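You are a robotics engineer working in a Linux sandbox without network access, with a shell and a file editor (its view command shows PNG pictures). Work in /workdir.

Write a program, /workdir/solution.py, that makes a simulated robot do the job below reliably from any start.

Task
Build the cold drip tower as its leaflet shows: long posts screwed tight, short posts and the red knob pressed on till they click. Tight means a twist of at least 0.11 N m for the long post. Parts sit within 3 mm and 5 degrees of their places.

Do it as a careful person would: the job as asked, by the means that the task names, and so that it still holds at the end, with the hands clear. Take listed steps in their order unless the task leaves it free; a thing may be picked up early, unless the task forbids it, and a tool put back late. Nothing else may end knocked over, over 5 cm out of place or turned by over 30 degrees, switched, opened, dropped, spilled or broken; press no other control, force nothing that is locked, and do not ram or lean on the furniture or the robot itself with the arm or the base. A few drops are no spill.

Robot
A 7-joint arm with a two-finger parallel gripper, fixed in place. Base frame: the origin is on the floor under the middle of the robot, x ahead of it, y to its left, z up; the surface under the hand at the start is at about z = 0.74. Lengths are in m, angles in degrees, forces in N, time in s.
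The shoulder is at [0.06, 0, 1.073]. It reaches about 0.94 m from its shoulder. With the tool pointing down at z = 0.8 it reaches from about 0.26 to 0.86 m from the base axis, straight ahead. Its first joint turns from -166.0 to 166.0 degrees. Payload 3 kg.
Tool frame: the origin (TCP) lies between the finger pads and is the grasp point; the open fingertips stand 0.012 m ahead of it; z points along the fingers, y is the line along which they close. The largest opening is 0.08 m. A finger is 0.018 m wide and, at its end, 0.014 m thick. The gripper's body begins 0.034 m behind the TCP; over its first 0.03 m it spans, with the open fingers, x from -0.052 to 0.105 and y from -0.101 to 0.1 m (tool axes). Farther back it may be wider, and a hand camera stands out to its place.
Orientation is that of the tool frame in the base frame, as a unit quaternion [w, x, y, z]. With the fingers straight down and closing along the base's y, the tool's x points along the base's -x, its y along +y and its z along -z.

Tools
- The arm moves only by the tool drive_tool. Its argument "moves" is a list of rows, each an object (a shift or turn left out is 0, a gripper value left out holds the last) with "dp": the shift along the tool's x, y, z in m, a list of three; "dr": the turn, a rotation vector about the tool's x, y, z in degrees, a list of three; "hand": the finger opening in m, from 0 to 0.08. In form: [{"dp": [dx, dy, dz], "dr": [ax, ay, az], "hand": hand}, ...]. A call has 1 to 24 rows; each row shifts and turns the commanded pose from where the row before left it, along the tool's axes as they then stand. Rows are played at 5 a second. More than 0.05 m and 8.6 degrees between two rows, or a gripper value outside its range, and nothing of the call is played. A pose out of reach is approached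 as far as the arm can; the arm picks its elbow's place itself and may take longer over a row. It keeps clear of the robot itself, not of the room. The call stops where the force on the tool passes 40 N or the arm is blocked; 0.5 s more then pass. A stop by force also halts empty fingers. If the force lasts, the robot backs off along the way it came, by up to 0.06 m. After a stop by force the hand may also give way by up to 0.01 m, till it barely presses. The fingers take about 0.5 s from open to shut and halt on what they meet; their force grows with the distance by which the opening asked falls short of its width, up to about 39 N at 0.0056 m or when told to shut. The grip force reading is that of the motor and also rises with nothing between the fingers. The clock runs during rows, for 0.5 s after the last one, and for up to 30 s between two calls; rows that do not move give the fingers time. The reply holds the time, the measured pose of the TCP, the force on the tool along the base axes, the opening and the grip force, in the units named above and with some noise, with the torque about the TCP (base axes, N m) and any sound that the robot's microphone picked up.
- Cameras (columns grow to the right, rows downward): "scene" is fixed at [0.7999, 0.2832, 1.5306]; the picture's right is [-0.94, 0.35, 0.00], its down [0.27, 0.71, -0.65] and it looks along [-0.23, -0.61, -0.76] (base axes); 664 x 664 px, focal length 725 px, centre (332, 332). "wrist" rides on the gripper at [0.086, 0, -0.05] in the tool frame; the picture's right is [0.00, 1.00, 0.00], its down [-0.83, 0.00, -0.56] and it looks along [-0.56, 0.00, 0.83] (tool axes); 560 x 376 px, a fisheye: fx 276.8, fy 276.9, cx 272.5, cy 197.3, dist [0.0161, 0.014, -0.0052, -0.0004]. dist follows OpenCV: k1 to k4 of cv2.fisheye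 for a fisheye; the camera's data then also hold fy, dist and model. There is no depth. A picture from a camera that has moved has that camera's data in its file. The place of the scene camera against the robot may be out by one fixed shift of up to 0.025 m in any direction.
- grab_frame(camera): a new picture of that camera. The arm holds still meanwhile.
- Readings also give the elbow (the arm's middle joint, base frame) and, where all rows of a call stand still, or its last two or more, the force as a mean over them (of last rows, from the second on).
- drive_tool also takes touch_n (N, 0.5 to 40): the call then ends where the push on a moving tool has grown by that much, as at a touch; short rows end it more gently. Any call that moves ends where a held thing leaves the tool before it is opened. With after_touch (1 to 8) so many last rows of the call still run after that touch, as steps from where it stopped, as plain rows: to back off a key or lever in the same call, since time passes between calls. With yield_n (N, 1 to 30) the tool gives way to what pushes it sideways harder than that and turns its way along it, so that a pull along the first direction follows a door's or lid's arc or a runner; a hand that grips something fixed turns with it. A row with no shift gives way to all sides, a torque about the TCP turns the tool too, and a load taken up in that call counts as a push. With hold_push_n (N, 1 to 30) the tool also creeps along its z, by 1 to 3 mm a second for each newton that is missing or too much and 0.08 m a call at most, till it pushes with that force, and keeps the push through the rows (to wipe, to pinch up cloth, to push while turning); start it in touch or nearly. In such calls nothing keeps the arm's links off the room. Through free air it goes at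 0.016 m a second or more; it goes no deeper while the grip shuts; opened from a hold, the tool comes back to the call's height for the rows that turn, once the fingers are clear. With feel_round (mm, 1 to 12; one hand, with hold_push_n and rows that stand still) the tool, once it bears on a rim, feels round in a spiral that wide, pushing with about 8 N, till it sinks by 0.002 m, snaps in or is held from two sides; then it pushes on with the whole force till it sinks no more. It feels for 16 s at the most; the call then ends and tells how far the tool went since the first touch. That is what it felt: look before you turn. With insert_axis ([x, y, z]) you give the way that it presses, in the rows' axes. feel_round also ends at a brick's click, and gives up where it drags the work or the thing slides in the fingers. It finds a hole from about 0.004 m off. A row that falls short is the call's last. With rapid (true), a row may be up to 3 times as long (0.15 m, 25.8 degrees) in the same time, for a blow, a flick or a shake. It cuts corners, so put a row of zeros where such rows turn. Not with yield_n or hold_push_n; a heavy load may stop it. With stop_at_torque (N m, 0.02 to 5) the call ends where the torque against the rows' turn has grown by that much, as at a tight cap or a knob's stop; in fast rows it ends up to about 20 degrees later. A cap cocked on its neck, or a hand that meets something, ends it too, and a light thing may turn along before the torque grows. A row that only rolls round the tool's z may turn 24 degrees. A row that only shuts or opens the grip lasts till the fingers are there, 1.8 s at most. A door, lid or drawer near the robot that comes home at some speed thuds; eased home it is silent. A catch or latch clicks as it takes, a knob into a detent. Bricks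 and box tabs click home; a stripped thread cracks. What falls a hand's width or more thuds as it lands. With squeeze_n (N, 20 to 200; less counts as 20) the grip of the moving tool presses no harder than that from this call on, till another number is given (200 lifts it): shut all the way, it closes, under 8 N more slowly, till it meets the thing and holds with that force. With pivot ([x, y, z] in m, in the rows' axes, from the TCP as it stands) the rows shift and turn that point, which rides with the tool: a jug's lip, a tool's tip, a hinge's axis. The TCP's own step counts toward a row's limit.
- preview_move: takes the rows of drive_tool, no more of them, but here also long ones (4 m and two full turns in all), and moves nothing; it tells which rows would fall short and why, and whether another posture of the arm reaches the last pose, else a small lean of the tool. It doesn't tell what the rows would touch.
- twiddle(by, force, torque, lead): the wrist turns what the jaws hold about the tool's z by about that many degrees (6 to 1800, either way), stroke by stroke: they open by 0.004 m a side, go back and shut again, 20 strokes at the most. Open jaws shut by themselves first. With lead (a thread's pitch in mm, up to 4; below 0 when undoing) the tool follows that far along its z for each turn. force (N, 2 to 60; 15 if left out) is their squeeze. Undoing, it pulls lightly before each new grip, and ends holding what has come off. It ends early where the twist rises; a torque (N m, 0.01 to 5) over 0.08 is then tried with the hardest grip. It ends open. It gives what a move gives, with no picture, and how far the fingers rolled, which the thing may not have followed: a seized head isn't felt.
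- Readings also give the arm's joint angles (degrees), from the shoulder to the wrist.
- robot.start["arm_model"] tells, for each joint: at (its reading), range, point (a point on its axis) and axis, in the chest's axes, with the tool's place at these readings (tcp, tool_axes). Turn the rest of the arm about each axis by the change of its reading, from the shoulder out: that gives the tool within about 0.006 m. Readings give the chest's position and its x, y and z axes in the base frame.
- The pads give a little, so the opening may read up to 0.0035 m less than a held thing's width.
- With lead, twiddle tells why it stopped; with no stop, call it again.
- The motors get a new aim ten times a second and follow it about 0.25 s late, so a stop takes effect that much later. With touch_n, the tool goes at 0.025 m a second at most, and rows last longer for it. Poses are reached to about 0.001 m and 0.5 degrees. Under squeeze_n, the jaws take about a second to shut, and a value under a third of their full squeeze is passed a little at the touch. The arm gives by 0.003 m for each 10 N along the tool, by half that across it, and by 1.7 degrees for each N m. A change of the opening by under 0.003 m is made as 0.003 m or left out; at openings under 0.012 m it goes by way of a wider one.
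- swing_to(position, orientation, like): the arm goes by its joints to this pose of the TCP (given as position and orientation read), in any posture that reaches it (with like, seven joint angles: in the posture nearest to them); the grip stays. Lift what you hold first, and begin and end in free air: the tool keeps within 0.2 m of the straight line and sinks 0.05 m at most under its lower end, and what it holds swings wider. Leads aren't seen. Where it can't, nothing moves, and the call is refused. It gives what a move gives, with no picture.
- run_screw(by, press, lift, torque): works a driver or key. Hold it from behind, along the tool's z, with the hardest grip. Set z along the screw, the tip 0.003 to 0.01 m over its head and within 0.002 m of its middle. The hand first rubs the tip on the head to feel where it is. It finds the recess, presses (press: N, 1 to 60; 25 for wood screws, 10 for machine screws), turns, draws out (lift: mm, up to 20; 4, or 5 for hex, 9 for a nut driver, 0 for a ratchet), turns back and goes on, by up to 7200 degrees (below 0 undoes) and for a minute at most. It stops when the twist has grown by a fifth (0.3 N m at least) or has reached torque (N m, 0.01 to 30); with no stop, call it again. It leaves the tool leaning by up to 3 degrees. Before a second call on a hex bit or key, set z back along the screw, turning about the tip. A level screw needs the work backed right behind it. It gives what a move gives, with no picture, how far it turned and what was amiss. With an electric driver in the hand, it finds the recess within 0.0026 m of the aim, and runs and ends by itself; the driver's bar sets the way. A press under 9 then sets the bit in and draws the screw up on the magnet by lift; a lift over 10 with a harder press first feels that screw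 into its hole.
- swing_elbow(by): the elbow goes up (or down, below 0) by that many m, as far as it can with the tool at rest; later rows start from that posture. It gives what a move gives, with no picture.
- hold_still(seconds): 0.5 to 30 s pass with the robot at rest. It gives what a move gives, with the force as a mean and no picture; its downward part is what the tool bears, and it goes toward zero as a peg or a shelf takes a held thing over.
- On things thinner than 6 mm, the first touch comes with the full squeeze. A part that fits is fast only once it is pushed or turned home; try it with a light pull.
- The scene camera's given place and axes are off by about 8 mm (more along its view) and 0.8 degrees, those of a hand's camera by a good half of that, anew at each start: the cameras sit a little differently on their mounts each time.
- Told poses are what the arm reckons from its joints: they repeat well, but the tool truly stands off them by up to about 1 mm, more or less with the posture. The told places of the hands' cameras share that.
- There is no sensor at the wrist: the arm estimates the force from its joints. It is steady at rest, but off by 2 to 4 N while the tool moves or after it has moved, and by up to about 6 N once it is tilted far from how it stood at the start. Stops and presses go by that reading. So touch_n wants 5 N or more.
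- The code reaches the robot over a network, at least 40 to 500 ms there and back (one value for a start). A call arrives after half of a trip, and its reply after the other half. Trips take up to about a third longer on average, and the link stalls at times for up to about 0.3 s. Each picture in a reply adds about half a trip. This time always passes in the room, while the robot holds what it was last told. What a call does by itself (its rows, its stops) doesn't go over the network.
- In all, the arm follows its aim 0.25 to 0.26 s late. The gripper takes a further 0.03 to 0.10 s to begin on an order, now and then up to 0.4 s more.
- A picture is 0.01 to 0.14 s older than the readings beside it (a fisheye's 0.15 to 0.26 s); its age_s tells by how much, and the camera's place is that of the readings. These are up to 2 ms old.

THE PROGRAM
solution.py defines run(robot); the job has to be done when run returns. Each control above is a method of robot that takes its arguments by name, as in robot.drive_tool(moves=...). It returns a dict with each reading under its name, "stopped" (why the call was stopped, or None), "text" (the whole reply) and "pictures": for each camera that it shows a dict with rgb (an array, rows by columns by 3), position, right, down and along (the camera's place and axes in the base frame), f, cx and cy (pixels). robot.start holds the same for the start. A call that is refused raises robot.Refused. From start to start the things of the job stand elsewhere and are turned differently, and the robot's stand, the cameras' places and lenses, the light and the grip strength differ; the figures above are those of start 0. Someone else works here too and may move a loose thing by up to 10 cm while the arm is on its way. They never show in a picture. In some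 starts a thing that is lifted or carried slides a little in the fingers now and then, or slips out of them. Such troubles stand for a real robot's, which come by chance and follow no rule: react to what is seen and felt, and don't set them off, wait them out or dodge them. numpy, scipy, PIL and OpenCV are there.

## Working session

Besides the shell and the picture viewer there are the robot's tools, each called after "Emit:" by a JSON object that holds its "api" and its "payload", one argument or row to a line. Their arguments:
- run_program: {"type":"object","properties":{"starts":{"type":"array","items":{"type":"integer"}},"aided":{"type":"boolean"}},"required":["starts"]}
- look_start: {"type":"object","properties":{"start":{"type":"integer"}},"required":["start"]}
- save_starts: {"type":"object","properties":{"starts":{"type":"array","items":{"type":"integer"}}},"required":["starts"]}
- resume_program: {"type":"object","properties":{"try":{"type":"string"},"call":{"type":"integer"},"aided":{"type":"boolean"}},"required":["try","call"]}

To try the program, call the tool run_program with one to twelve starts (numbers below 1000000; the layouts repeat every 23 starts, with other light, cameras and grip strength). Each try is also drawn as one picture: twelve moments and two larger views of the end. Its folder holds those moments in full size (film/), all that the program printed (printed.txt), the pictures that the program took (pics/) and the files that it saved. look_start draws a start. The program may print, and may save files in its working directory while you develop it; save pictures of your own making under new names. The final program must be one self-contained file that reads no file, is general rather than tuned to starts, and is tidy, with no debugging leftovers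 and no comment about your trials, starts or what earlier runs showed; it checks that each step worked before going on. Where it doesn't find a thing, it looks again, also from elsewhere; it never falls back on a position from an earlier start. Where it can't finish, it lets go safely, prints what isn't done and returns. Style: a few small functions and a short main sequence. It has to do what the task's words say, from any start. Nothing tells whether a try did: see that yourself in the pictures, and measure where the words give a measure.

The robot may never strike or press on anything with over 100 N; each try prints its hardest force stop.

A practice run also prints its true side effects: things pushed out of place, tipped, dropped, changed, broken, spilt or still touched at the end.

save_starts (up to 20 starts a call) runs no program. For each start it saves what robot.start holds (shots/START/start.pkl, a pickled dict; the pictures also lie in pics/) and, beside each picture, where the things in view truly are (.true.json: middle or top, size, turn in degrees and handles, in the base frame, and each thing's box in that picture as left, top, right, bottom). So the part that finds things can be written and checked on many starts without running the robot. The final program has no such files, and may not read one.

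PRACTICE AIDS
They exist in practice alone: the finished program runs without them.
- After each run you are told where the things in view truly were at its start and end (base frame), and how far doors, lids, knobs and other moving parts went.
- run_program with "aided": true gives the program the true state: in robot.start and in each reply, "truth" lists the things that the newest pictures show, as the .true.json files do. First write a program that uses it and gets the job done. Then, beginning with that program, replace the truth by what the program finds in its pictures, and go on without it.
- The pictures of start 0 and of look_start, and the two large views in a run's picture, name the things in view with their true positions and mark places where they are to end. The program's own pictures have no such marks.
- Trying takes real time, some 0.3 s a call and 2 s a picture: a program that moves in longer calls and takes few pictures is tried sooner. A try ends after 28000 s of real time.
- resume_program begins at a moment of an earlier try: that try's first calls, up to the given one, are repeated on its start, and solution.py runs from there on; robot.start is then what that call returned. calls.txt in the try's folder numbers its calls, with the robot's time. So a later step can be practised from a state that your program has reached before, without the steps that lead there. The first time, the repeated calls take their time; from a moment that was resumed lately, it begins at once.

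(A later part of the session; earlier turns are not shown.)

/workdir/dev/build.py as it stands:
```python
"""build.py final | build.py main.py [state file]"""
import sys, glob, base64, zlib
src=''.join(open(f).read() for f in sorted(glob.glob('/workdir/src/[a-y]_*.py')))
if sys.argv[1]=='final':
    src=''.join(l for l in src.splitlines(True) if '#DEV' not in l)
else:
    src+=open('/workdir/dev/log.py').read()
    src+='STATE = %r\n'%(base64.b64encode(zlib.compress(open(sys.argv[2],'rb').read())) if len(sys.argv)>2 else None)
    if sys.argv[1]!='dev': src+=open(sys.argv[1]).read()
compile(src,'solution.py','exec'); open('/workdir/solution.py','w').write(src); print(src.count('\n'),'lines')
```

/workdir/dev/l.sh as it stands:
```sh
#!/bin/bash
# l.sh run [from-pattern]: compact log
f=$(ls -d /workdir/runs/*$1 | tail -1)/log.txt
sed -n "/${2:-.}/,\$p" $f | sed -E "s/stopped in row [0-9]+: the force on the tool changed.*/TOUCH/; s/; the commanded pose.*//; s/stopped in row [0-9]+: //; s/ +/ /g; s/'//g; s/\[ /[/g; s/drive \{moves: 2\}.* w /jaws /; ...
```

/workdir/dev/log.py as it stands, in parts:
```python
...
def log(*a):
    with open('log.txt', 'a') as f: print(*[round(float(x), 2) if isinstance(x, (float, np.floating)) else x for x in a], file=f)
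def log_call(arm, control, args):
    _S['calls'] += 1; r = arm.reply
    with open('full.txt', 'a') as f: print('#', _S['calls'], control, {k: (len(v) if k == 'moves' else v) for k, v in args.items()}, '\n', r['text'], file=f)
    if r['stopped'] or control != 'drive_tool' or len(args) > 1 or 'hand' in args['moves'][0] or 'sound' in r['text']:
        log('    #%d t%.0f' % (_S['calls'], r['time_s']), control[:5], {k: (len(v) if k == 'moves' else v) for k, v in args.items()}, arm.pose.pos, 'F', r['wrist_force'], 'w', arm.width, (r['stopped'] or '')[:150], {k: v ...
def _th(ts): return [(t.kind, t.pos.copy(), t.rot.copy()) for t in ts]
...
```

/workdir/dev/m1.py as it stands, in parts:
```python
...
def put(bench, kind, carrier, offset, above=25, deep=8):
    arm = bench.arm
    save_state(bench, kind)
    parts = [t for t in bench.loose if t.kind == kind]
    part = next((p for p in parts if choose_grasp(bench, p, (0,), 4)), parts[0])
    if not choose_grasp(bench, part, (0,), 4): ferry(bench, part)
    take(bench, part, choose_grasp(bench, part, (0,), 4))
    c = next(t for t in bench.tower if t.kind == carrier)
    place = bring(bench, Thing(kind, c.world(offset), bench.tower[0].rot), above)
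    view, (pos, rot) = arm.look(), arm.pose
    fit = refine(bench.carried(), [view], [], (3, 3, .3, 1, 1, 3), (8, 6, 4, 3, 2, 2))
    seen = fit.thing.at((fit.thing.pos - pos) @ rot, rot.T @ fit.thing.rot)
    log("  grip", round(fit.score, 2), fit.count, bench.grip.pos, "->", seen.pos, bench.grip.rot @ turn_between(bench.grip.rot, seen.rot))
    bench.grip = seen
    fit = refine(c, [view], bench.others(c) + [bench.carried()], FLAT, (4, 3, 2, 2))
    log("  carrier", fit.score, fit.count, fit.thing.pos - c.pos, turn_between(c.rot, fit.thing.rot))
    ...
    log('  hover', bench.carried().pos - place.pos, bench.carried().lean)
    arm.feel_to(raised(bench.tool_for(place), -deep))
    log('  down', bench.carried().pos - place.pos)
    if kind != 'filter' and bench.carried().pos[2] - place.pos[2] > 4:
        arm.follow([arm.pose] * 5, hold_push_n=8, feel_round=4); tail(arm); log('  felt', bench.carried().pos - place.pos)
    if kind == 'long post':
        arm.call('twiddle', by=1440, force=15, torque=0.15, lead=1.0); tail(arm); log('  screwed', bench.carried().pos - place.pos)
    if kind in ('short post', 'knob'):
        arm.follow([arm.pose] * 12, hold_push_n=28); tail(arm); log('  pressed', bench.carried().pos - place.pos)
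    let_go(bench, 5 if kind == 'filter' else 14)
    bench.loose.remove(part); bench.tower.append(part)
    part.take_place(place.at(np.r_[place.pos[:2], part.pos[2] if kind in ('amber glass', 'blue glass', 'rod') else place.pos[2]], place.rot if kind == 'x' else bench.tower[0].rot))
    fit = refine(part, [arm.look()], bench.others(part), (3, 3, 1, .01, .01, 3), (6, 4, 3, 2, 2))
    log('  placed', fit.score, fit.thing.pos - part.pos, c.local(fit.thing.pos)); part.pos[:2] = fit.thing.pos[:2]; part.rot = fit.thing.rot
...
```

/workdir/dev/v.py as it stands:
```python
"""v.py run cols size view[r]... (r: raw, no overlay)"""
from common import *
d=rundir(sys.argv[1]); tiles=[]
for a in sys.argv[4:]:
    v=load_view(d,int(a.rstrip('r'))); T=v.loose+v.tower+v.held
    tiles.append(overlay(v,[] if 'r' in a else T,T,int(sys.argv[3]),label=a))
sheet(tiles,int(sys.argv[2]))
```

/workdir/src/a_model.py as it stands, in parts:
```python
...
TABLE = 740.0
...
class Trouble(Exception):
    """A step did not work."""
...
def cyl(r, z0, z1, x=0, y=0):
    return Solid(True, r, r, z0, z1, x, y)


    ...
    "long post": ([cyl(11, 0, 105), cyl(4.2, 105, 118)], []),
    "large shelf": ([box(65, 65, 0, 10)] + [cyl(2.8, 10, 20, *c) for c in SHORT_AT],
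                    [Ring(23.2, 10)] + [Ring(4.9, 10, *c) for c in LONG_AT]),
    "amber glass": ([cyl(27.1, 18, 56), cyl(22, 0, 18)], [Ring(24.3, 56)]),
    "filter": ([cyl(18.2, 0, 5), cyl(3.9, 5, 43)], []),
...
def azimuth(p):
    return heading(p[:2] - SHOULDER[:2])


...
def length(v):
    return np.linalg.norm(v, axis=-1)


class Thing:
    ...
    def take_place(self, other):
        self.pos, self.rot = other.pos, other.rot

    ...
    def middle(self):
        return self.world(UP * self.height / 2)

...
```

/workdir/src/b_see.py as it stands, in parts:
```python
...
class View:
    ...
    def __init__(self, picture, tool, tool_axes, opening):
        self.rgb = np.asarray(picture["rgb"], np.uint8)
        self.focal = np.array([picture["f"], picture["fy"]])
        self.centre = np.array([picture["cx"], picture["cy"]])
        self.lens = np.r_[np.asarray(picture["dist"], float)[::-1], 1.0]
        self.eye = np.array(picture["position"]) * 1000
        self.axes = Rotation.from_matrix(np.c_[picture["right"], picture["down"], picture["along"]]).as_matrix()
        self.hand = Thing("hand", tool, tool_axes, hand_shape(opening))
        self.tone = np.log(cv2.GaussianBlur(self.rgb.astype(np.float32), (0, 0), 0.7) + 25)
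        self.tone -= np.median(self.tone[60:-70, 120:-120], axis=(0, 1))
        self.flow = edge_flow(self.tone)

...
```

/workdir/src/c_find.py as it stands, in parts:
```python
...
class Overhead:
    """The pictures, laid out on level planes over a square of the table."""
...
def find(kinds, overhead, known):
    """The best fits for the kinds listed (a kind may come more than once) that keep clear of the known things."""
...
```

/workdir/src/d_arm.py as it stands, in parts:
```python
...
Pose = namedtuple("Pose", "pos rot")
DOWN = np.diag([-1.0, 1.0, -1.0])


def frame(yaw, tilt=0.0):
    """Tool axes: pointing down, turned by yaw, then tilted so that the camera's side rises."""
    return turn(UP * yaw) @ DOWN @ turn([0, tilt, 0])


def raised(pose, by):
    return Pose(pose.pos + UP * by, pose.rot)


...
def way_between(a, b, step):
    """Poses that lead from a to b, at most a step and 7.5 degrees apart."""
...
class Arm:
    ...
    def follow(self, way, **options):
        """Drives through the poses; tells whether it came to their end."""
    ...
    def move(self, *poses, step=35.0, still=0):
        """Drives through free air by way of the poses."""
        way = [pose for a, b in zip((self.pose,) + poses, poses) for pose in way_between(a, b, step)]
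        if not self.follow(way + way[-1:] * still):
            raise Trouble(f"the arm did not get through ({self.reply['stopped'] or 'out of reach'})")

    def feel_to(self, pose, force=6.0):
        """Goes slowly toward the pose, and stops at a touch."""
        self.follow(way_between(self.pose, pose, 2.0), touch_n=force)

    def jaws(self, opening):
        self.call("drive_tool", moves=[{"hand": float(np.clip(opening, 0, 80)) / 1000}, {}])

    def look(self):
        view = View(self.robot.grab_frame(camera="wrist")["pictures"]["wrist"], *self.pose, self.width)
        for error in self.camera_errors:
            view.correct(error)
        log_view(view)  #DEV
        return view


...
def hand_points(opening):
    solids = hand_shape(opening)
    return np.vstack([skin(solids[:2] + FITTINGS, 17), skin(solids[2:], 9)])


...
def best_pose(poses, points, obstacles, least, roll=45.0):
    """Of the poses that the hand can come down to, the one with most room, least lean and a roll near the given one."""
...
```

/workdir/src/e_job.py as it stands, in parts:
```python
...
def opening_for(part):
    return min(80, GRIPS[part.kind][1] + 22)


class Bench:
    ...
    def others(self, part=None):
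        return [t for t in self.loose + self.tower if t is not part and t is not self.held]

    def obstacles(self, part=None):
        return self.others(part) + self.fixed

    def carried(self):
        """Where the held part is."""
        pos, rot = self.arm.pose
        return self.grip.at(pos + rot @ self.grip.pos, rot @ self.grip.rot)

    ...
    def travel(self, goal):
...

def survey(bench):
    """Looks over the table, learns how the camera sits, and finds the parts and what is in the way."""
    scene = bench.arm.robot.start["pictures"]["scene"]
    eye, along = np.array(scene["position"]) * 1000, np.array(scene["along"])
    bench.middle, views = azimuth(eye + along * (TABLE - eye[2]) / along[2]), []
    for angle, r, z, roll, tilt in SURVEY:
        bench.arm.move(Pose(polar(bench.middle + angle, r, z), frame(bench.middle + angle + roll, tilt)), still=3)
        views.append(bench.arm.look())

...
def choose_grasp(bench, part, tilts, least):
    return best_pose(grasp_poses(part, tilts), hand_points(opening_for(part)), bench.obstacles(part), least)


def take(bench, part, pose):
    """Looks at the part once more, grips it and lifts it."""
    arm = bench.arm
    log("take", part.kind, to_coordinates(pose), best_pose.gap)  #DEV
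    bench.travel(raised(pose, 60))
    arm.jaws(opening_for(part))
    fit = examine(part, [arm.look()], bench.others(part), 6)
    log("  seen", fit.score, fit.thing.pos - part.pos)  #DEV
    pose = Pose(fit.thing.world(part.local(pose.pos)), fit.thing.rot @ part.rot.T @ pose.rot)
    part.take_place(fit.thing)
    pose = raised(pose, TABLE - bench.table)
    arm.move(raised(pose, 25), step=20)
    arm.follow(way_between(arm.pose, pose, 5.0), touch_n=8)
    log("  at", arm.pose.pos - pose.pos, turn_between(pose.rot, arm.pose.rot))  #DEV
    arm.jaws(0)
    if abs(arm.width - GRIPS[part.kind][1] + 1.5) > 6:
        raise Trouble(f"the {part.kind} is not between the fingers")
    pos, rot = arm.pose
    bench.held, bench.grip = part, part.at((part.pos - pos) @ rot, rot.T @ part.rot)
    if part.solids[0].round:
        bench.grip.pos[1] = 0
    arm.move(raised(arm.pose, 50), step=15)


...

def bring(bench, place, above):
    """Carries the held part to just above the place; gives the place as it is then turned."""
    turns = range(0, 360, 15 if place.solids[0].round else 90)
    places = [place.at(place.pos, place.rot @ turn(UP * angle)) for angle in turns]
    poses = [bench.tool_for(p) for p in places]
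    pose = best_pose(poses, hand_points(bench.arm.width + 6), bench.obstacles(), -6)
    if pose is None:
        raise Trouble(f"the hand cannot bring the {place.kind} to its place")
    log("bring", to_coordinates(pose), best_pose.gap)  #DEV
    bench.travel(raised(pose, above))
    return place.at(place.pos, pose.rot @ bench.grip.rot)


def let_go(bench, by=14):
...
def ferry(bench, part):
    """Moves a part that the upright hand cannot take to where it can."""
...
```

View /tmp/a.jpg

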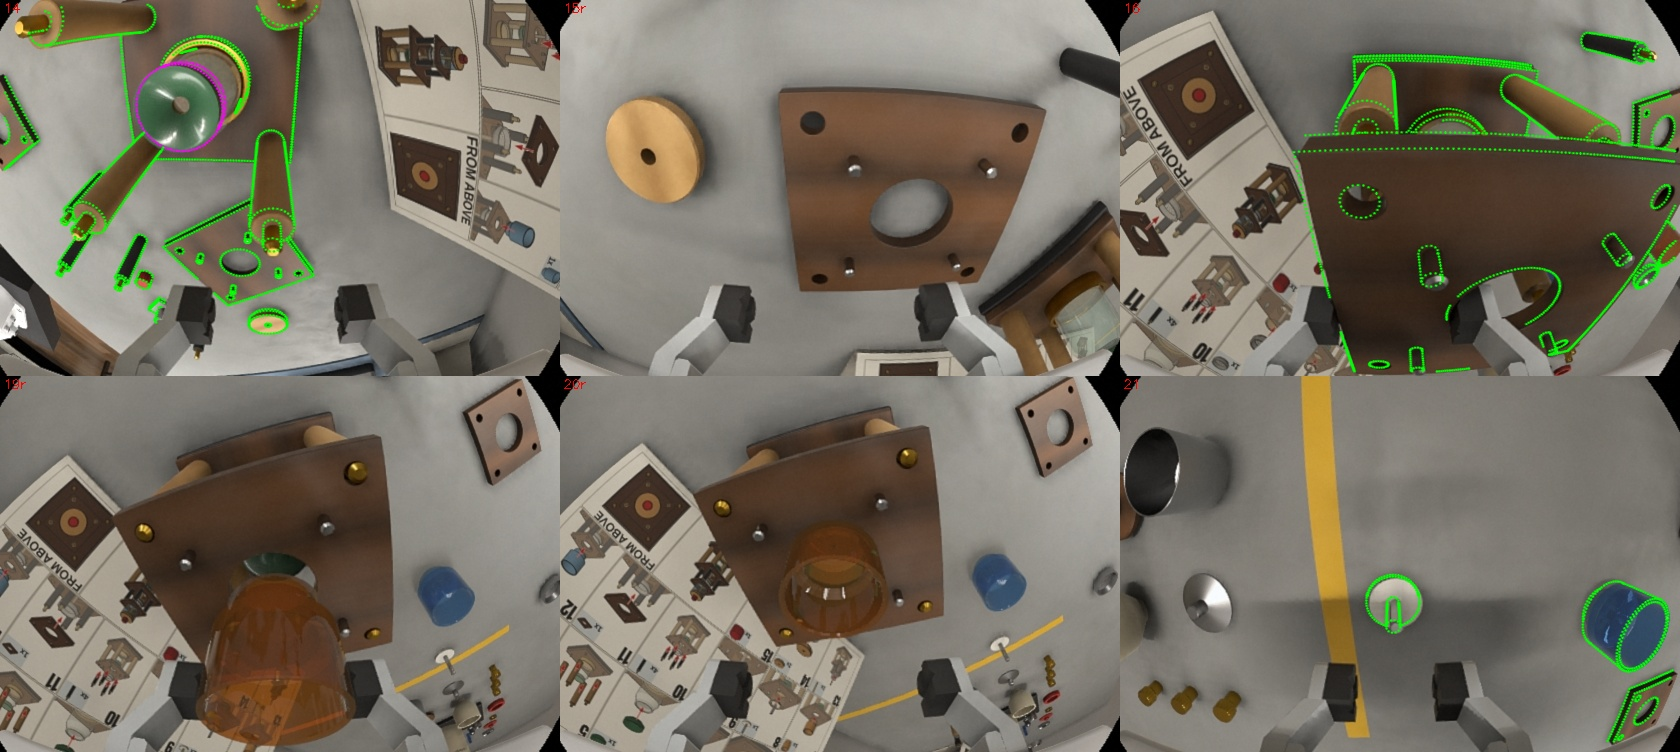

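```bash
cd /workdir && python - <<'EOF'
s=open('src/b_see.py').read()
s=s.replace('''        self.tone -= np.median(self.tone[60:-70, 120:-120], axis=(0, 1))
''','''        middle = self.tone[20:-60:3, 60:-60:3].reshape(-1, 3)
        greyest = np.argsort(np.ptp(middle, axis=1))[:len(middle) // 4]
        grey = np.ptp(middle - np.median(middle[greyest], 0), axis=1) < 0.06
        self.tone -= np.median(middle[grey] - middle[grey, 1:2], 0) + np.median(middle[grey, 1])
''')
open('src/b_see.py','w').write(s)
s=open('src/a_model.py').read()
s=s.replace("cyl(2.8, 10, 20, *c)","cyl(2.8, 10, 21, *c)").replace("[cyl(27.1, 18, 56), cyl(22, 0, 18)]","[cyl(27.1, 20, 56), cyl(22, 0, 20)]")
open('src/a_model.py','w').write(s)
s=open('src/e_job.py').read()
s=s.replace('''def survey(bench):''','''def look_around(bench, spot, distance, rolls):
    """Pictures of a spot from several sides."""
    views = []
    for roll in rolls:
        axes = [frame(azimuth(spot) + roll + more, tilt) for more in (-30, -15, 0, 15, 30) for tilt in (0, 17, 34, 50)]
        poses = [Pose(spot - rot @ (CAMERA + distance * CAMERA_AXIS), rot) for rot in axes]
        pose = best_pose(poses, hand_points(bench.arm.width), bench.obstacles(), 15, roll)
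        if pose:
            bench.travel(pose)
            views.append(bench.arm.look())
    return views


def find_again(bench, part):
    bench.arm.jaws(80)
    views = look_around(bench, part.pos, 280, (0, 90, 170))
    fits = find([part.kind], Overhead(views, part.pos, 170), bench.others(part))
    log("  again", [(f.score, f.thing.pos) for f in fits])  #DEV
    part.take_place(fits[0].thing)


def survey(bench):''')
s=s.replace('''        raise Trouble(f"the {part.kind} is not between the fingers")
''','''        arm.jaws(opening_for(part))
        arm.move(raised(arm.pose, 60), step=15)
        raise Trouble(f"the {part.kind} is not between the fingers")
''')
open('src/e_job.py','w').write(s)
s=open('src/d_arm.py').read()
s=s.replace("DOWN = np.diag([-1.0, 1.0, -1.0])\n","DOWN = np.diag([-1.0, 1.0, -1.0])\nCAMERA, CAMERA_AXIS = np.array([86.0, 0.0, -50.0]), np.array([-0.56, 0.0, 0.83])\n")
open('src/d_arm.py','w').write(s)
s=open('dev/m1.py').read()
s=s.replace('''    if not choose_grasp(bench, part, (0,), 4): ferry(bench, part)
    take(bench, part, choose_grasp(bench, part, (0,), 4))
''','''    for i in range(2):
        try:
            if not choose_grasp(bench, part, (0,), 4): ferry(bench, part)
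            take(bench, part, choose_grasp(bench, part, (0,), 4)); break
        except Trouble as e:
            log(e); find_again(bench, part)
''')
open('dev/m1.py','w').write(s)
EOF
python dev/build.py dev/m1.py runs/010_start0/s213.st
```

```text
1053 lines
```

Emit:
{"api": "resume_program", "payload": {
  "try": "010_start0",
  "call": 213,
  "aided": true
}}

```text
start 0: the program crashed; ended at 721 s after 24 calls; force stops 0; side effects: dt filter is still touched; picture: runs/011_start0/film.png
truly, at the start (base frame, m): drip tower base middle [0.671, -0.379, 0.758], turned -158.0 degrees; cork coaster middle [0.617, -0.199, 0.744], turned 122.0 degrees; glass carafe middle [0.845, -0.137, 0.77], turned 42.0 degrees; carafe collar middle [0.544, -0.128, 0.748], turned 129.0 degrees; large shelf middle [0.491, -0.478, 0.75], turned -124.0 degrees; amber grounds glass middle [0.644, -0.005, 0.768], turned -137.0 degrees; filter disc middle [0.881, -0.058, 0.761], turned -140.0 degrees; spreader dish middle [0.749, -0.262, 0.747], turned -50.0 degrees; small shelf middle [0.831, -0.301, 0.745], turned -135.0 degrees; blue water glass middle [0.736, -0.166, 0.768], turned -129.0 degrees; valve rod middle [0.324, -0.416, 0.781], turned -105.0 degrees; water glass lid middle [0.383, -0.567, 0.747], turned 8.0 degrees; long post middle [0.622, -0.538, 0.799], turned 71.0 degrees; long post middle [0.594, -0.578, 0.799], turned 49.0 degrees; long post middle [0.539, -0.619, 0.799], turned 23.0 degrees; long post middle [0.466, -0.632, 0.799], turned 49.0 degrees
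truly, at the end (base frame, m): drip tower base middle [0.67, -0.377, 0.758], turned -157.0 degrees; large shelf middle [0.671, -0.378, 0.878], turned -67.0 degrees; amber grounds glass middle [0.67, -0.378, 0.885], turned -173.0 degrees; filter disc middle [0.835, -0.125, 0.811], turned -139.0 degrees; spreader dish middle [0.72, 0.109, 0.747], turned -95.0 degrees; small shelf middle [0.541, -0.147, 0.745], turned 136.0 degrees; blue water glass middle [0.736, -0.166, 0.768], turned -129.0 degrees; water glass lid middle [0.383, -0.567, 0.747], turned 8.0 degrees; long post middle [0.737, -0.404, 0.822], turned 88.0 degrees; long post middle [0.603, -0.35, 0.822], turned 54.0 degrees; dosing cup middle [1.054, -0.035, 0.767], turned 45.0 degrees; bean guard middle [0.993, 0.046, 0.751], turned -135.0 degrees; thumb nut middle [0.93, 0.117, 0.753], turned 45.0 degrees; thumb nut middle [0.969, 0.156, 0.753], turned 45.0 degrees; bean hopper middle [1.057, 0.117, 0.77], turned 45.0 degrees; hopper lid middle [1.121, 0.039, 0.754], turned -135.0 degrees
Traceback (most recent call last):
  File "solution.py", line 1052, in run
    for step in PLAN[len(bench.tower) - 5:]: put(bench, *step)
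                                             ~~~^^^^^^^^^^^^^^
  File "solution.py", line 1020, in put
    place = bring(bench, Thing(kind, c.world(offset), bench.tower[0].rot), above)
  File "solution.py", line 938, in bring
    raise Trouble(f"the hand cannot bring the {place.kind} to its place")
<run_path>.Trouble: the hand cannot bring the filter to its place
```

```bash
cd /workdir && dev/l.sh _start0
```

```text
== STATE call 213 filter real 327| take filter [-4. 824.5 783.5 133.2 -14. -14.4] 54.76| #216 jaws 29.8 | view 0| seen 0.48 [-2.3 -0.2 0. ]| at [0.4 -0.3 -0.7] [-0.1 0.2 0.2]| #220 jaws 0.0 | #221 jaws 30.0 | the filter is not between the fingers| #223 jaws 79.9 | view 1| view 2| view 3| again [(0.7071243219480497, array([835.7, -124.9, 740. ]))]| take filter [-9.1 785.7 785. 45. 0. 0 ] 30.53| #232 jaws 29.8 | view 4| seen 0.53 [-0.2 0.7 0 ]| at [0. -0.8 -0.5] [-0.3 -0.2 0.2]| #236 jaws 6.6 | 
```

```bash
cd /workdir && python - <<'EOF'
s=open('src/e_job.py').read()
s=s.replace("def bring(bench, place, above):","def bring(bench, place, above, carrier=None):").replace("hand_points(bench.arm.width + 6), bench.obstacles(), -6)","hand_points(bench.arm.width + 6), bench.obstacles(carrier), -2)")
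s=s.replace("    part.take_place(fits[0].thing)\n","    part.take_place(fits[0].thing)\n    part.pos[2] += bench.table - TABLE\n")
open('src/e_job.py','w').write(s)
s=open('dev/m1.py').read()
s=s.replace("bench.tower[0].rot), above)","bench.tower[0].rot), above, c)")
open('dev/m1.py','w').write(s)
EOF
python dev/build.py dev/m1.py runs/010_start0/s213.st
```

```text
1054 lines
```

Emit:
{"api": "resume_program", "payload": {
  "try": "010_start0",
  "call": 213,
  "aided": true
}}

```text
start 0: the program crashed; ended at 801 s after 64 calls; force stops 0; side effects: none; picture: runs/012_start0/film.png
truly, at the start (base frame, m): drip tower base middle [0.671, -0.379, 0.758], turned -158.0 degrees; cork coaster middle [0.617, -0.199, 0.744], turned 122.0 degrees; glass carafe middle [0.845, -0.137, 0.77], turned 42.0 degrees; carafe collar middle [0.544, -0.128, 0.748], turned 129.0 degrees; large shelf middle [0.491, -0.478, 0.75], turned -124.0 degrees; amber grounds glass middle [0.644, -0.005, 0.768], turned -137.0 degrees; filter disc middle [0.881, -0.058, 0.761], turned -140.0 degrees; spreader dish middle [0.749, -0.262, 0.747], turned -50.0 degrees; small shelf middle [0.831, -0.301, 0.745], turned -135.0 degrees; blue water glass middle [0.736, -0.166, 0.768], turned -129.0 degrees; valve rod middle [0.324, -0.416, 0.781], turned -105.0 degrees; water glass lid middle [0.383, -0.567, 0.747], turned 8.0 degrees; long post middle [0.622, -0.538, 0.799], turned 71.0 degrees; long post middle [0.594, -0.578, 0.799], turned 49.0 degrees; long post middle [0.539, -0.619, 0.799], turned 23.0 degrees; long post middle [0.466, -0.632, 0.799], turned 49.0 degrees
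truly, at the end (base frame, m): drip tower base middle [0.67, -0.377, 0.758], turned -157.0 degrees; cork coaster middle [0.67, -0.377, 0.766], turned 115.0 degrees; glass carafe middle [0.669, -0.378, 0.8], turned -103.0 degrees; large shelf middle [0.671, -0.378, 0.878], turned -67.0 degrees; amber grounds glass middle [0.671, -0.378, 0.885], turned -173.0 degrees; spreader dish middle [0.671, -0.378, 0.915], turned -132.0 degrees; small shelf middle [0.541, -0.147, 0.745], turned 136.0 degrees; blue water glass middle [0.736, -0.166, 0.768], turned -129.0 degrees; valve rod middle [0.324, -0.416, 0.781], turned -105.0 degrees; water glass lid middle [0.383, -0.567, 0.747], turned 8.0 degrees; long post middle [0.737, -0.404, 0.822], turned 88.0 degrees; long post middle [0.643, -0.444, 0.822], turned 71.0 degrees; long post middle [0.603, -0.35, 0.822], turned 54.0 degrees; long post middle [0.697, -0.31, 0.822], turned 96.0 degrees; short post middle [0.528, -0.299, 0.779], turned 73.0 degrees; short post middle [0.438, -0.285, 0.779], turned 78.0 degrees
Traceback (most recent call last):
  File "solution.py", line 1053, in run
    for step in PLAN[len(bench.tower) - 5:]: put(bench, *step)
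                                             ~~~^^^^^^^^^^^^^^
  File "solution.py", line 1040, in put
    let_go(bench, 5 if kind == 'filter' else 14)
    ~~~~~~^^^^^^^^^^^^^^^^^^^^^^^^^^^^^^^^^^^^^^
  File "solution.py", line 950, in let_go
    arm.move(raised(arm.pose, 20), step=7)
    ~~~~~~~~^^^^^^^^^^^^^^^^^^^^^^^^^^^^^^
  File "solution.py", line 673, in move
    raise Trouble(f"the arm did not get through ({self.reply['stopped'] or 'out of reach'})")
<run_path>.Trouble: the arm did not get through (out of reach)
```

```bash
cd /workdir && dev/l.sh _start0 again
```

```text
 again [(0.7217347837999087, array([835.6, -125. , 740. ]))]| take filter [-9.2 785.6 783.5 45. 0. 0 ] 29.0| #232 jaws 29.8 | view 4| seen 0.48 [0.5 1.1 0. ]| at [-0.5 -0.3 0.1] [-0.3 0.3 0 ]| #236 jaws 6.6 | bring [-31.8 718.1 907.3 45.8 0.4 0. ] 19.69| view 5| grip 0.62 187 [-0.9 0. 46.6] -> [-1. 0.9 46. ] [-0.2 -0.2 0 ]| carrier 0.49 208 [-0.7 -0.2 0 ] [0 0 -0.]| hover [0.4 -0.3 57.7] 0.38| #241 {touch_n: 6.0} [669.7 -379. 915.9] F [0.2, -1.0, 0.2] w 6.4 | #242 {touch_n: 6.0} [669.8 -379.3 906.4] F [-0.7, -0.8, 0.5] w 6.4 TOUCH| down [-0.2 -0.3 -0.3]| #243 jaws 12.5 | view 6| placed 0.0 [0. 0. 0.] [0 0 4.]
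== STATE call 246 spreader real 53| take spreader [9.5 669.2 757.5 45. 0. 0 ] 99.0| #249 jaws 75.7 | view 7| seen 0.56 [-0.2 0.3 0. ]| at [-0.9 -0.4 -1.2] [-0.1 0.1 0 ]| #253 jaws 52.5 | bring [-31.8 717.3 926. 49.4 0.1 0 ] 27.45| view 8| grip 0.64 340 [-1. 0. 19.3] -> [-0.4 1. 18.5] [0. -0.1 0. ]| carrier 0.46 211 [-0.2 -0.2 0 ] [0 0 -0.]| hover [0.3 0 17.5] 0.12| #259 {touch_n: 6.0} [670.2 -379.5 926.1] F [-1.1, 0.7, 1.8] w 52.5 TOUCH| down [0.1 -0.4 1. ]| #260 jaws 66.5 | view 9| placed 0.65 [-0.2 -0.2 -0.2] [-0.3 -0.1 49.8]
== STATE call 263 short post real 80| take short post [-41.8 537.3 796.5 45. 0. 0 ] 16.51| #265 jaws 37.5 | view 10| seen 0.81 [0 0. -0.]| at [0.1 -0.2 0.3] [0.1 -0.2 0.3]| #269 jaws 15.8 | bring [-28. 711.6 935.4 99.1 -0.1 0.2] 12.54| view 11| grip 0.67 173 [0.3 0. 59.9] -> [-0.3 0.6 60. ] [0.1 -0.7 0 ]| carrier 0.74 359 [-0.8 -0.6 0. ] [0. 0 0.]| hover [-0.2 0.3 17.5] 0.19| #274 {touch_n: 6.0} [688.6 -334.5 937.1] F [-0.5, -0.6, 0.4] w 15.8 TOUCH| down [0.1 0.1 1.6]| #275 {hold_push_n: 28} [688.8 -334.6 935.9] F [-6.0, 3.5, 25.6] w 15.8 {heard: snap}| [mean force: [-7.47, 3.92, 24.3], moment: [0.06, 0.16, 0.01], "joints allow a turn about the tools z of: [240.0, -120.0]", heard: snap]| pressed [1. -0.2 0.4]| #276 jaws 29.8 | 
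```

```bash
cd /workdir && python - <<'EOF'
s=open('src/d_arm.py').read()
s=s.replace("way_between(self.pose, pose, 2.0), touch_n","way_between(self.pose, pose, max(2.0, length(pose.pos - self.pose.pos) / 23)), touch_n")
open('src/d_arm.py','w').write(s)
s=open('dev/m1.py').read()
s=s.replace("log('  pressed', bench.carried().pos - place.pos)\n","log('  pressed', bench.carried().pos - place.pos)\n        arm.follow(way_between(arm.pose, raised(arm.pose, 0.3 * arm.reply['wrist_force'][2]), 3)); log('  eased', bench.carried().pos - place.pos, arm.reply['wrist_force'])\n")
open('dev/m1.py','w').write(s)
EOF
python dev/build.py dev/m1.py runs/012_start0/s263.st
```

```text
1055 lines
```

Emit:
{"api": "resume_program", "payload": {
  "try": "012_start0",
  "call": 263,
  "aided": true
}}

```text
start 0: the program crashed; ended at 802 s after 15 calls; force stops 0; side effects: none; picture: runs/013_start0/film.png
truly, at the start (base frame, m): drip tower base middle [0.671, -0.379, 0.758], turned -158.0 degrees; cork coaster middle [0.617, -0.199, 0.744], turned 122.0 degrees; glass carafe middle [0.845, -0.137, 0.77], turned 42.0 degrees; carafe collar middle [0.544, -0.128, 0.748], turned 129.0 degrees; large shelf middle [0.491, -0.478, 0.75], turned -124.0 degrees; amber grounds glass middle [0.644, -0.005, 0.768], turned -137.0 degrees; filter disc middle [0.881, -0.058, 0.761], turned -140.0 degrees; spreader dish middle [0.749, -0.262, 0.747], turned -50.0 degrees; small shelf middle [0.831, -0.301, 0.745], turned -135.0 degrees; blue water glass middle [0.736, -0.166, 0.768], turned -129.0 degrees; valve rod middle [0.324, -0.416, 0.781], turned -105.0 degrees; water glass lid middle [0.383, -0.567, 0.747], turned 8.0 degrees; long post middle [0.622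, -0.538, 0.799], turned 71.0 degrees; long post middle [0.594, -0.578, 0.799], turned 49.0 degrees; long post middle [0.539, -0.619, 0.799], turned 23.0 degrees; long post middle [0.466, -0.632, 0.799], turned 49.0 degrees
truly, at the end (base frame, m): drip tower base middle [0.67, -0.377, 0.758], turned -157.0 degrees; cork coaster middle [0.67, -0.377, 0.766], turned 115.0 degrees; glass carafe middle [0.669, -0.378, 0.8], turned -103.0 degrees; large shelf middle [0.671, -0.377, 0.878], turned -67.0 degrees; amber grounds glass middle [0.671, -0.378, 0.885], turned -173.0 degrees; spreader dish middle [0.67, -0.378, 0.915], turned -132.0 degrees; small shelf middle [0.541, -0.147, 0.745], turned 136.0 degrees; blue water glass middle [0.736, -0.166, 0.768], turned -129.0 degrees; valve rod middle [0.324, -0.416, 0.781], turned -105.0 degrees; water glass lid middle [0.383, -0.567, 0.747], turned 8.0 degrees; long post middle [0.737, -0.404, 0.822], turned 88.0 degrees; long post middle [0.643, -0.444, 0.822], turned 71.0 degrees; long post middle [0.603, -0.35, 0.822], turned 54.0 degrees; long post middle [0.697, -0.31, 0.822], turned 96.0 degrees; short post middle [0.528, -0.299, 0.779], turned 73.0 degrees; short post middle [0.438, -0.285, 0.779], turned 78.0 degrees
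Traceback (most recent call last):
  File "solution.py", line 1054, in run
    for step in PLAN[len(bench.tower) - 5:]: put(bench, *step)
                                             ~~~^^^^^^^^^^^^^^
  File "solution.py", line 1041, in put
    let_go(bench, 5 if kind == 'filter' else 14)
    ~~~~~~^^^^^^^^^^^^^^^^^^^^^^^^^^^^^^^^^^^^^^
  File "solution.py", line 950, in let_go
    arm.move(raised(arm.pose, 20), step=7)
    ~~~~~~~~^^^^^^^^^^^^^^^^^^^^^^^^^^^^^^
  File "solution.py", line 673, in move
    raise Trouble(f"the arm did not get through ({self.reply['stopped'] or 'out of reach'})")
<run_path>.Trouble: the arm did not get through (out of reach)
```

```bash
cd /workdir && dev/l.sh _start0 pressed | sed -E 's/\[mean force[^|]*\|//g'
```

```text
 pressed [0.9 0.7 0 ]| eased [1.1 0.9 0 ] [-2.3, 3.3, 14.9]| #277 jaws 29.8 | 
```

```bash
cd /workdir && grep -E "^#|position: \[0.[4-9]|wrist_force|stopped" runs/013_start0/full.txt | tail -17 | tr '\n' ' ' | sed 's/#/\n#/g'
```

```text
wrist_force: [0.5, -1.4, 0.3] 
# 274 drive_tool {'moves': 13, 'touch_n': 6.0}  position: [0.6883, -0.3356, 0.9362] wrist_force: [-0.8, 0.0, 1.6] stopped in row 11: the force on the tool changed by as much as was asked; the commanded pose now lies on the row's line, as far along as the tool got 
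# 275 drive_tool {'moves': 12, 'hold_push_n': 28}  position: [0.6885, -0.3352, 0.9348] wrist_force: [-5.8, 5.5, 27.6] 
# 276 drive_tool {'moves': 3}  position: [0.6887, -0.335, 0.9348] wrist_force: [-2.3, 3.3, 14.9] 
# 277 drive_tool {'moves': 2}  position: [0.6895, -0.3351, 0.9346] wrist_force: [-0.3, 0.0, -0.5] 
# 278 drive_tool {'moves': 3}  position: [0.6886, -0.3352, 0.9463] wrist_force: [0.9, -0.6, -0.8] 
```

```bash
cd /workdir && python - <<'EOF'
s=open('dev/m1.py').read()
a=s.index("        arm.follow([arm.pose] * 12"); b=s.index("    let_go(bench, 5")
s=s[:a]+"        arm.feel_to(raised(arm.pose, -24), 28); log('  pressed', bench.carried().pos - place.pos)\n"+s[b:]
open('dev/m1.py','w').write(s)
s=open('dev/log.py').read()
s=s.replace("""(r['stopped'] or '')[:150], {k: v for k, v in r.items() if 'sound' in k or 'hear' in k} or '')""","""r.get('heard', '').upper(), (r['stopped'] or '')[:150])""").replace("'sound' in r['text']","'heard' in r")
open('dev/log.py','w').write(s)
EOF
python dev/build.py dev/m1.py runs/012_start0/s263.st
```

```text
1054 lines
```

Emit:
{"api": "resume_program", "payload": {
  "try": "012_start0",
  "call": 263,
  "aided": true
}}

```text
start 0: the program ran to its end; ended at 1051 s after 140 calls; force stops 1, the hardest at 40 N; side effects: none; picture: runs/014_start0/film.png
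truly, at the start (base frame, m): drip tower base middle [0.671, -0.379, 0.758], turned -158.0 degrees; cork coaster middle [0.617, -0.199, 0.744], turned 122.0 degrees; glass carafe middle [0.845, -0.137, 0.77], turned 42.0 degrees; carafe collar middle [0.544, -0.128, 0.748], turned 129.0 degrees; large shelf middle [0.491, -0.478, 0.75], turned -124.0 degrees; amber grounds glass middle [0.644, -0.005, 0.768], turned -137.0 degrees; filter disc middle [0.881, -0.058, 0.761], turned -140.0 degrees; spreader dish middle [0.749, -0.262, 0.747], turned -50.0 degrees; small shelf middle [0.831, -0.301, 0.745], turned -135.0 degrees; blue water glass middle [0.736, -0.166, 0.768], turned -129.0 degrees; valve rod middle [0.324, -0.416, 0.781], turned -105.0 degrees; water glass lid middle [0.383, -0.567, 0.747], turned 8.0 degrees; long post middle [0.622, -0.538, 0.799], turned 71.0 degrees; long post middle [0.594, -0.578, 0.799], turned 49.0 degrees; long post middle [0.539, -0.619, 0.799], turned 23.0 degrees; long post middle [0.466, -0.632, 0.799], turned 49.0 degrees
truly, at the end (base frame, m): drip tower base middle [0.67, -0.377, 0.758], turned -157.0 degrees; cork coaster middle [0.67, -0.377, 0.766], turned 115.0 degrees; glass carafe middle [0.669, -0.378, 0.8], turned -103.0 degrees; large shelf middle [0.67, -0.377, 0.878], turned -67.0 degrees; amber grounds glass middle [0.67, -0.378, 0.885], turned -173.0 degrees; spreader dish middle [0.669, -0.378, 0.915], turned -132.0 degrees; small shelf middle [0.669, -0.377, 0.946], turned 113.0 degrees; blue water glass middle [0.668, -0.376, 0.963], turned -147.0 degrees; water glass lid middle [0.668, -0.376, 0.992], turned 32.0 degrees; long post middle [0.737, -0.404, 0.822], turned 88.0 degrees; long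 post middle [0.643, -0.444, 0.822], turned 71.0 degrees; long post middle [0.603, -0.35, 0.822], turned 54.0 degrees; long post middle [0.697, -0.31, 0.822], turned 96.0 degrees; short post middle [0.627, -0.36, 0.916], turned 50.0 degrees; short post middle [0.713, -0.394, 0.917], turned 45.0 degrees; short post middle [0.687, -0.334, 0.916], turned 81.0 degrees
```

```bash
cd /workdir && dev/l.sh _start0 down | sed -E 's/\[mean force[^|]*\|//g'
```

```text
 down [0.2 0.2 1.3]| #275 {touch_n: 28} [688.6 -335. 934.9] F [-1.3, 3.4, 2.6] w 15.8 SNAP TOUCH| pressed [0.5 0.3 0.2]| #276 jaws 29.8 | view 2| placed 0.72 [0.5 0.3 -0.3] [33.5 33.1 9.7]
== STATE call 279 short post real 29| take short post [-32.5 555.1 796.5 30. 0. 0 ] 21.06| #281 jaws 36.8 | view 3| seen 0.82 [0.3 0.2 0 ]| at [0.8 0 1.1] [-0.1 -0.3 -0.1]| #285 jaws 14.7 | bring [-32.4 671.8 936.1 8.2 -0.1 -0.2] 11.28| view 4| grip 0.62 156 [0.5 0. 60.6] -> [1. 0.3 60.6] [0.6 0.2 0 ]| carrier 0.66 378 [1.4 0 0. ] [0 0 -0.2]| hover [0.2 -0.1 16.9] 0.37| #290 {touch_n: 6.0} [628.8 -360.9 937.5] F [-0.2, -1.9, 0.7] w 14.7 TOUCH| down [0.3 0 1.4]| #291 {touch_n: 28} [628.6 -361.2 936.3] F [-2.4, 0.6, 3.0] w 14.7 SNAP TOUCH| pressed [0.3 -0.6 0.2]| #292 jaws 28.7 | view 5| placed 0.58 [0.5 -0.2 -1.1] [-32.6 32.6 8.9]
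== STATE call 295 short post real 60| take short post [-59. 554.2 796.5 45. 0. 0 ] 19.65| #297 jaws 36.7 | view 6| seen 0.8 [-0.1 0.4 0 ]| at [1. 0 0.5] [0.2 -0.1 -0.1]| #301 jaws 15.4 the force on the tool passed its limit at 40 N (the readings are from after the stop)| bring [-35.4 728.2 936.6 -75.3 0. -0.3] 11.77| view 7| grip 0.64 159 [1.4 0. 61.1] -> [0.3 0.4 60.9] [-0.3 -0.7 0. ]| carrier 0.76 298 [0.4 -0.8 0. ] [0 0. -0.4]| hover [-0.2 -0.5 17.1] 0.23| #306 {touch_n: 6.0} [653.4 -422.5 937.5] F [-0.4, -1.9, 2.7] w 15.4 TOUCH| down [-0.2 -0.2 1.1]| #307 {touch_n: 28} [654. -422. 936.3] F [-2.6, 1.5, 3.1] w 15.4 SNAP TOUCH| pressed [0.6 -0.5 -0.1]| #308 jaws 29.4 | view 8| placed 0.7 [-0.3 0.4 -0.2] [-33.1 -32.6 9.8]
== STATE call 311 short post real 91| take short post [-37. 472.8 796.5 45. 0. 0 ] 66.11| #313 jaws 37.4 | view 9| seen 0.82 [-0.1 0.2 0 ]| at [0.6 0.1 0.3] [0. -0.1 -0.4]| #317 jaws 15.7 | bring [-31.2 766. 935.2 2.7 -0.1 0 ] 12.53| view 10| grip 0.62 163 [0.7 0. 59.7] -> [1.1 1. 59.6] [-0.5 1. 0. ]| carrier 0.78 252 [-0.4 1. 0. ] [0 0 0.6]| hover [0.5 0.5 17.3] 0.22| #322 {touch_n: 6.0} [714.6 -394.8 936.4] F [-1.6, 0.2, 1.4] w 15.5 TOUCH| down [0 -0.1 1.3]| #323 {touch_n: 28} [715.2 -395.2 935. ] F [-1.3, -1.0, 5.0] w 15.5 SNAP TOUCH| pressed [1.1 -0.5 -0.1]| #324 jaws 29.5 | view 11| placed 0.55 [0.6 -0.4 -0.9] [33.4 -33.7 9.1]
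== STATE call 327 small shelf real 120| take small shelf [-15.2 473.7 752.5 61.1 0. 0 ] 99.0| #329 jaws 46.6 | view 12| seen 0.82 [0.8 0.1 0. ]| at [-0.2 0.5 -0.6] [0.1 -0.2 0.1]| #333 jaws 23.7 | bring [-30.1 692.5 955.5 53.2 -0.2 0.1] 19.01| view 13| grip 0.7 448 [0.1 -32.1 15.1] -> [-0.5 -30.9 14.7] [0.2 -0.1 -0.4]| carrier 0.69 235 [-0.3 0.2 0. ] [0 0. 0.1]| hover [-0.2 -0.5 21.9] 0.28| #338 {touch_n: 6.0} [659. -349.1 954.9] F [-1.4, 0.4, 1.4] w 23.7 TOUCH| down [0.4 -0.4 -0.2]| #339 jaws 37.7 | view 14| placed 0.69 [-0.1 -0.5 -0.4] [-0.3 -0.4 74.6]
== STATE call 342 blue glass real 143| take blue glass [-13.7 696.7 786.5 45. 0. 0 ] 61.6| #344 jaws 79.8 | view 15| seen 0.47 [-0.6 0.2 0. ]| at [0.3 0 0.4] [-0.1 0 0.3]| #348 jaws 58.4 | bring [-31.7 718.5 989.9 40.9 0.2 0.2] 27.76| view 16| grip 0.32 383 [0.1 0. 49.4] -> [-1.7 0.9 48.9] [-0.1 -1.5 0 ]| carrier 0.62 277 [-0.1 -0.1 0 ] [0. 0. 0.2]| hover [-0.1 0.2 22.2] 0.23| #353 {touch_n: 6.0} [671.1 -378. 984.3] F [-0.7, -0.2, 0.2] w 58.2 TOUCH| down [0.3 0.7 -5.1]| #354 jaws 72.2 | view 17| placed 0.49 [-1.6 -0.1 -0.9] [-1.5 0.6 -6.1]
== STATE call 357 rod real 170| take rod [-57.6 492.7 810.5 45. 0. 0 ] 34.23| #359 jaws 29.1 | view 18| seen 0.73 [-0.1 0.3 0 ]| at [0.3 0.5 0.2] [-0.3 0.3 -0.3]| #363 jaws 6.9 | bring [-31.8 717.4 1008.2 42.7 0.4 0.1] 45.56| view 19| grip 0.58 107 [-0.1 0. 67.8] -> [-3.3 0.6 68. ] [0.1 -1.5 -0.1]| carrier 0.46 206 [-0.5 0 0 ] [0 0. 0.]| hover [1.1 -0.5 56.3] 0.5| #368 {touch_n: 6.0} [667.6 -379.2 1005.7] F [-0.5, 0.3, 1.7] w 6.9 TOUCH| down [-0.4 -0.3 -2.7]| #369 jaws 20.9 | view 20| placed 0.6 [-1.3 0.3 -0.4] [-1.1 0.7 1.9]
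== STATE call 372 lid real 208| take lid [-60.4 651.8 757.5 45. 0. 0 ] 75.44| #374 jaws 79.9 | view 21| seen 0.73 [0.2 0.4 0. ]| at [-0.6 -0.4 -0.3] [-0.1 -0.1 0. ]| #378 jaws 56.6 | bring [-31.8 716.1 1005.7 39.6 -0.3 -0.1] 27.31| view 22| grip 0.48 246 [-0.4 0. 20.3] -> [-0.9 0.8 19.6] [-0.3 1.1 0 ]| carrier 0.43 199 [-1.1 0.1 0 ] [0 0. 0.]| hover [-0.1 0.3 37.1] 0.44| #383 {touch_n: 6.0} [667.1 -378.4 1004.4] F [-1.0, -0.8, 1.4] w 56.6 TOUCH| down [0.4 -0.1 -0.5]| #384 jaws 70.6 | view 23| placed 0.66 [-0.2 -0.3 -1.3] [-0.3 -0.2 48.7]
== STATE call 387 knob real 239| take knob [-48.4 500.5 753.5 45. 0. 0 ] 32.76| #389 jaws 41.6 | view 24| seen 0.5 [-0.4 0.3 0. ]| at [-0.7 0 -0.1] [0.2 0 -0.1]| #393 jaws 20.6 | bring [-31.9 715. 1016.1 51.5 0. 0.2] 4.66| view 25| grip 0.53 85 [-0.6 0. 16.4] -> [-1.3 0.6 16.4] [-0.9 0.8 0.1]| carrier 0.61 25 [-0.2 0.1 0. ] [0 0 -0.]| hover [-0.1 0 17. ] 0.16| #398 {touch_n: 6.0} [666.2 -378.7 1018.6] F [-0.3, -0.4, 2.2] w 20.6 TOUCH| down [0.2 -0.5 2.6]| #399 {touch_n: 28} [667.2 -378.9 1017. ] F [-0.6, -0.6, 3.5] w 20.6 SNAP TOUCH| pressed [1.3 -0.7 1. ]| #400 jaws 34.6 | view 26| placed 0.49 [0.2 2.7 1.4] [1.3 2.4 63.4]
== STATE call 403 end real 280| 
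```

```bash
cd /workdir && python dev/v.py 014_start0 3 560 17r 19r 20r 22r 25r 26r; python - <<'EOF'
import cv2,glob,numpy as np
a=cv2.imread('/tmp/a.jpg'); f=sorted(glob.glob('/workdir/runs/014_start0/film/*')); print(f[-3:])
b=cv2.imread('/workdir/runs/014_start0/film.png')[600:]
cv2.imwrite('/tmp/a.jpg',np.vstack([a,cv2.copyMakeBorder(b,0,0,0,400,0)]))
EOF
grep -A16 "^# 30[012] " runs/014_start0/full.txt | grep -E "^#|^position|wrist_force|stopped|grip_w|moment|finger" | tr '\n' ' ' | sed 's/#/\n#/g'
```

```text
['/workdir/runs/014_start0/film/09_1001s.png', '/workdir/runs/014_start0/film/10_1001s.png', '/workdir/runs/014_start0/film/11_1051s.png']

# 300 drive_tool {'moves': 5, 'touch_n': 8}  position: [0.3465, -0.4746, 0.7985] wrist_force: [0.0, -0.8, 0.5] moment: [-0.08, 0.03, 0.07] grip_width: 0.0367 finger_force: 0.0 
# 301 drive_tool {'moves': 2}  position: [0.3466, -0.4751, 0.7996] wrist_force: [-0.1, -1.0, 1.0] moment: [-0.03, -0.01, 0.13] grip_width: 0.0154 finger_force: 39.2 stopped in row 1: the force on the tool passed its limit at 40 N (the readings are from after the stop); the commanded pose is now the measured one 
# 302 drive_tool {'moves': 4}  position: [0.347, -0.4751, 0.8491] wrist_force: [-0.2, -1.4, 0.3] moment: [0.08, 0.07, 0.05] grip_width: 0.0154 finger_force: 39.0 
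# 303 drive_tool {'moves': 24}  position: [0.6527, -0.4215, 0.9617] 
```

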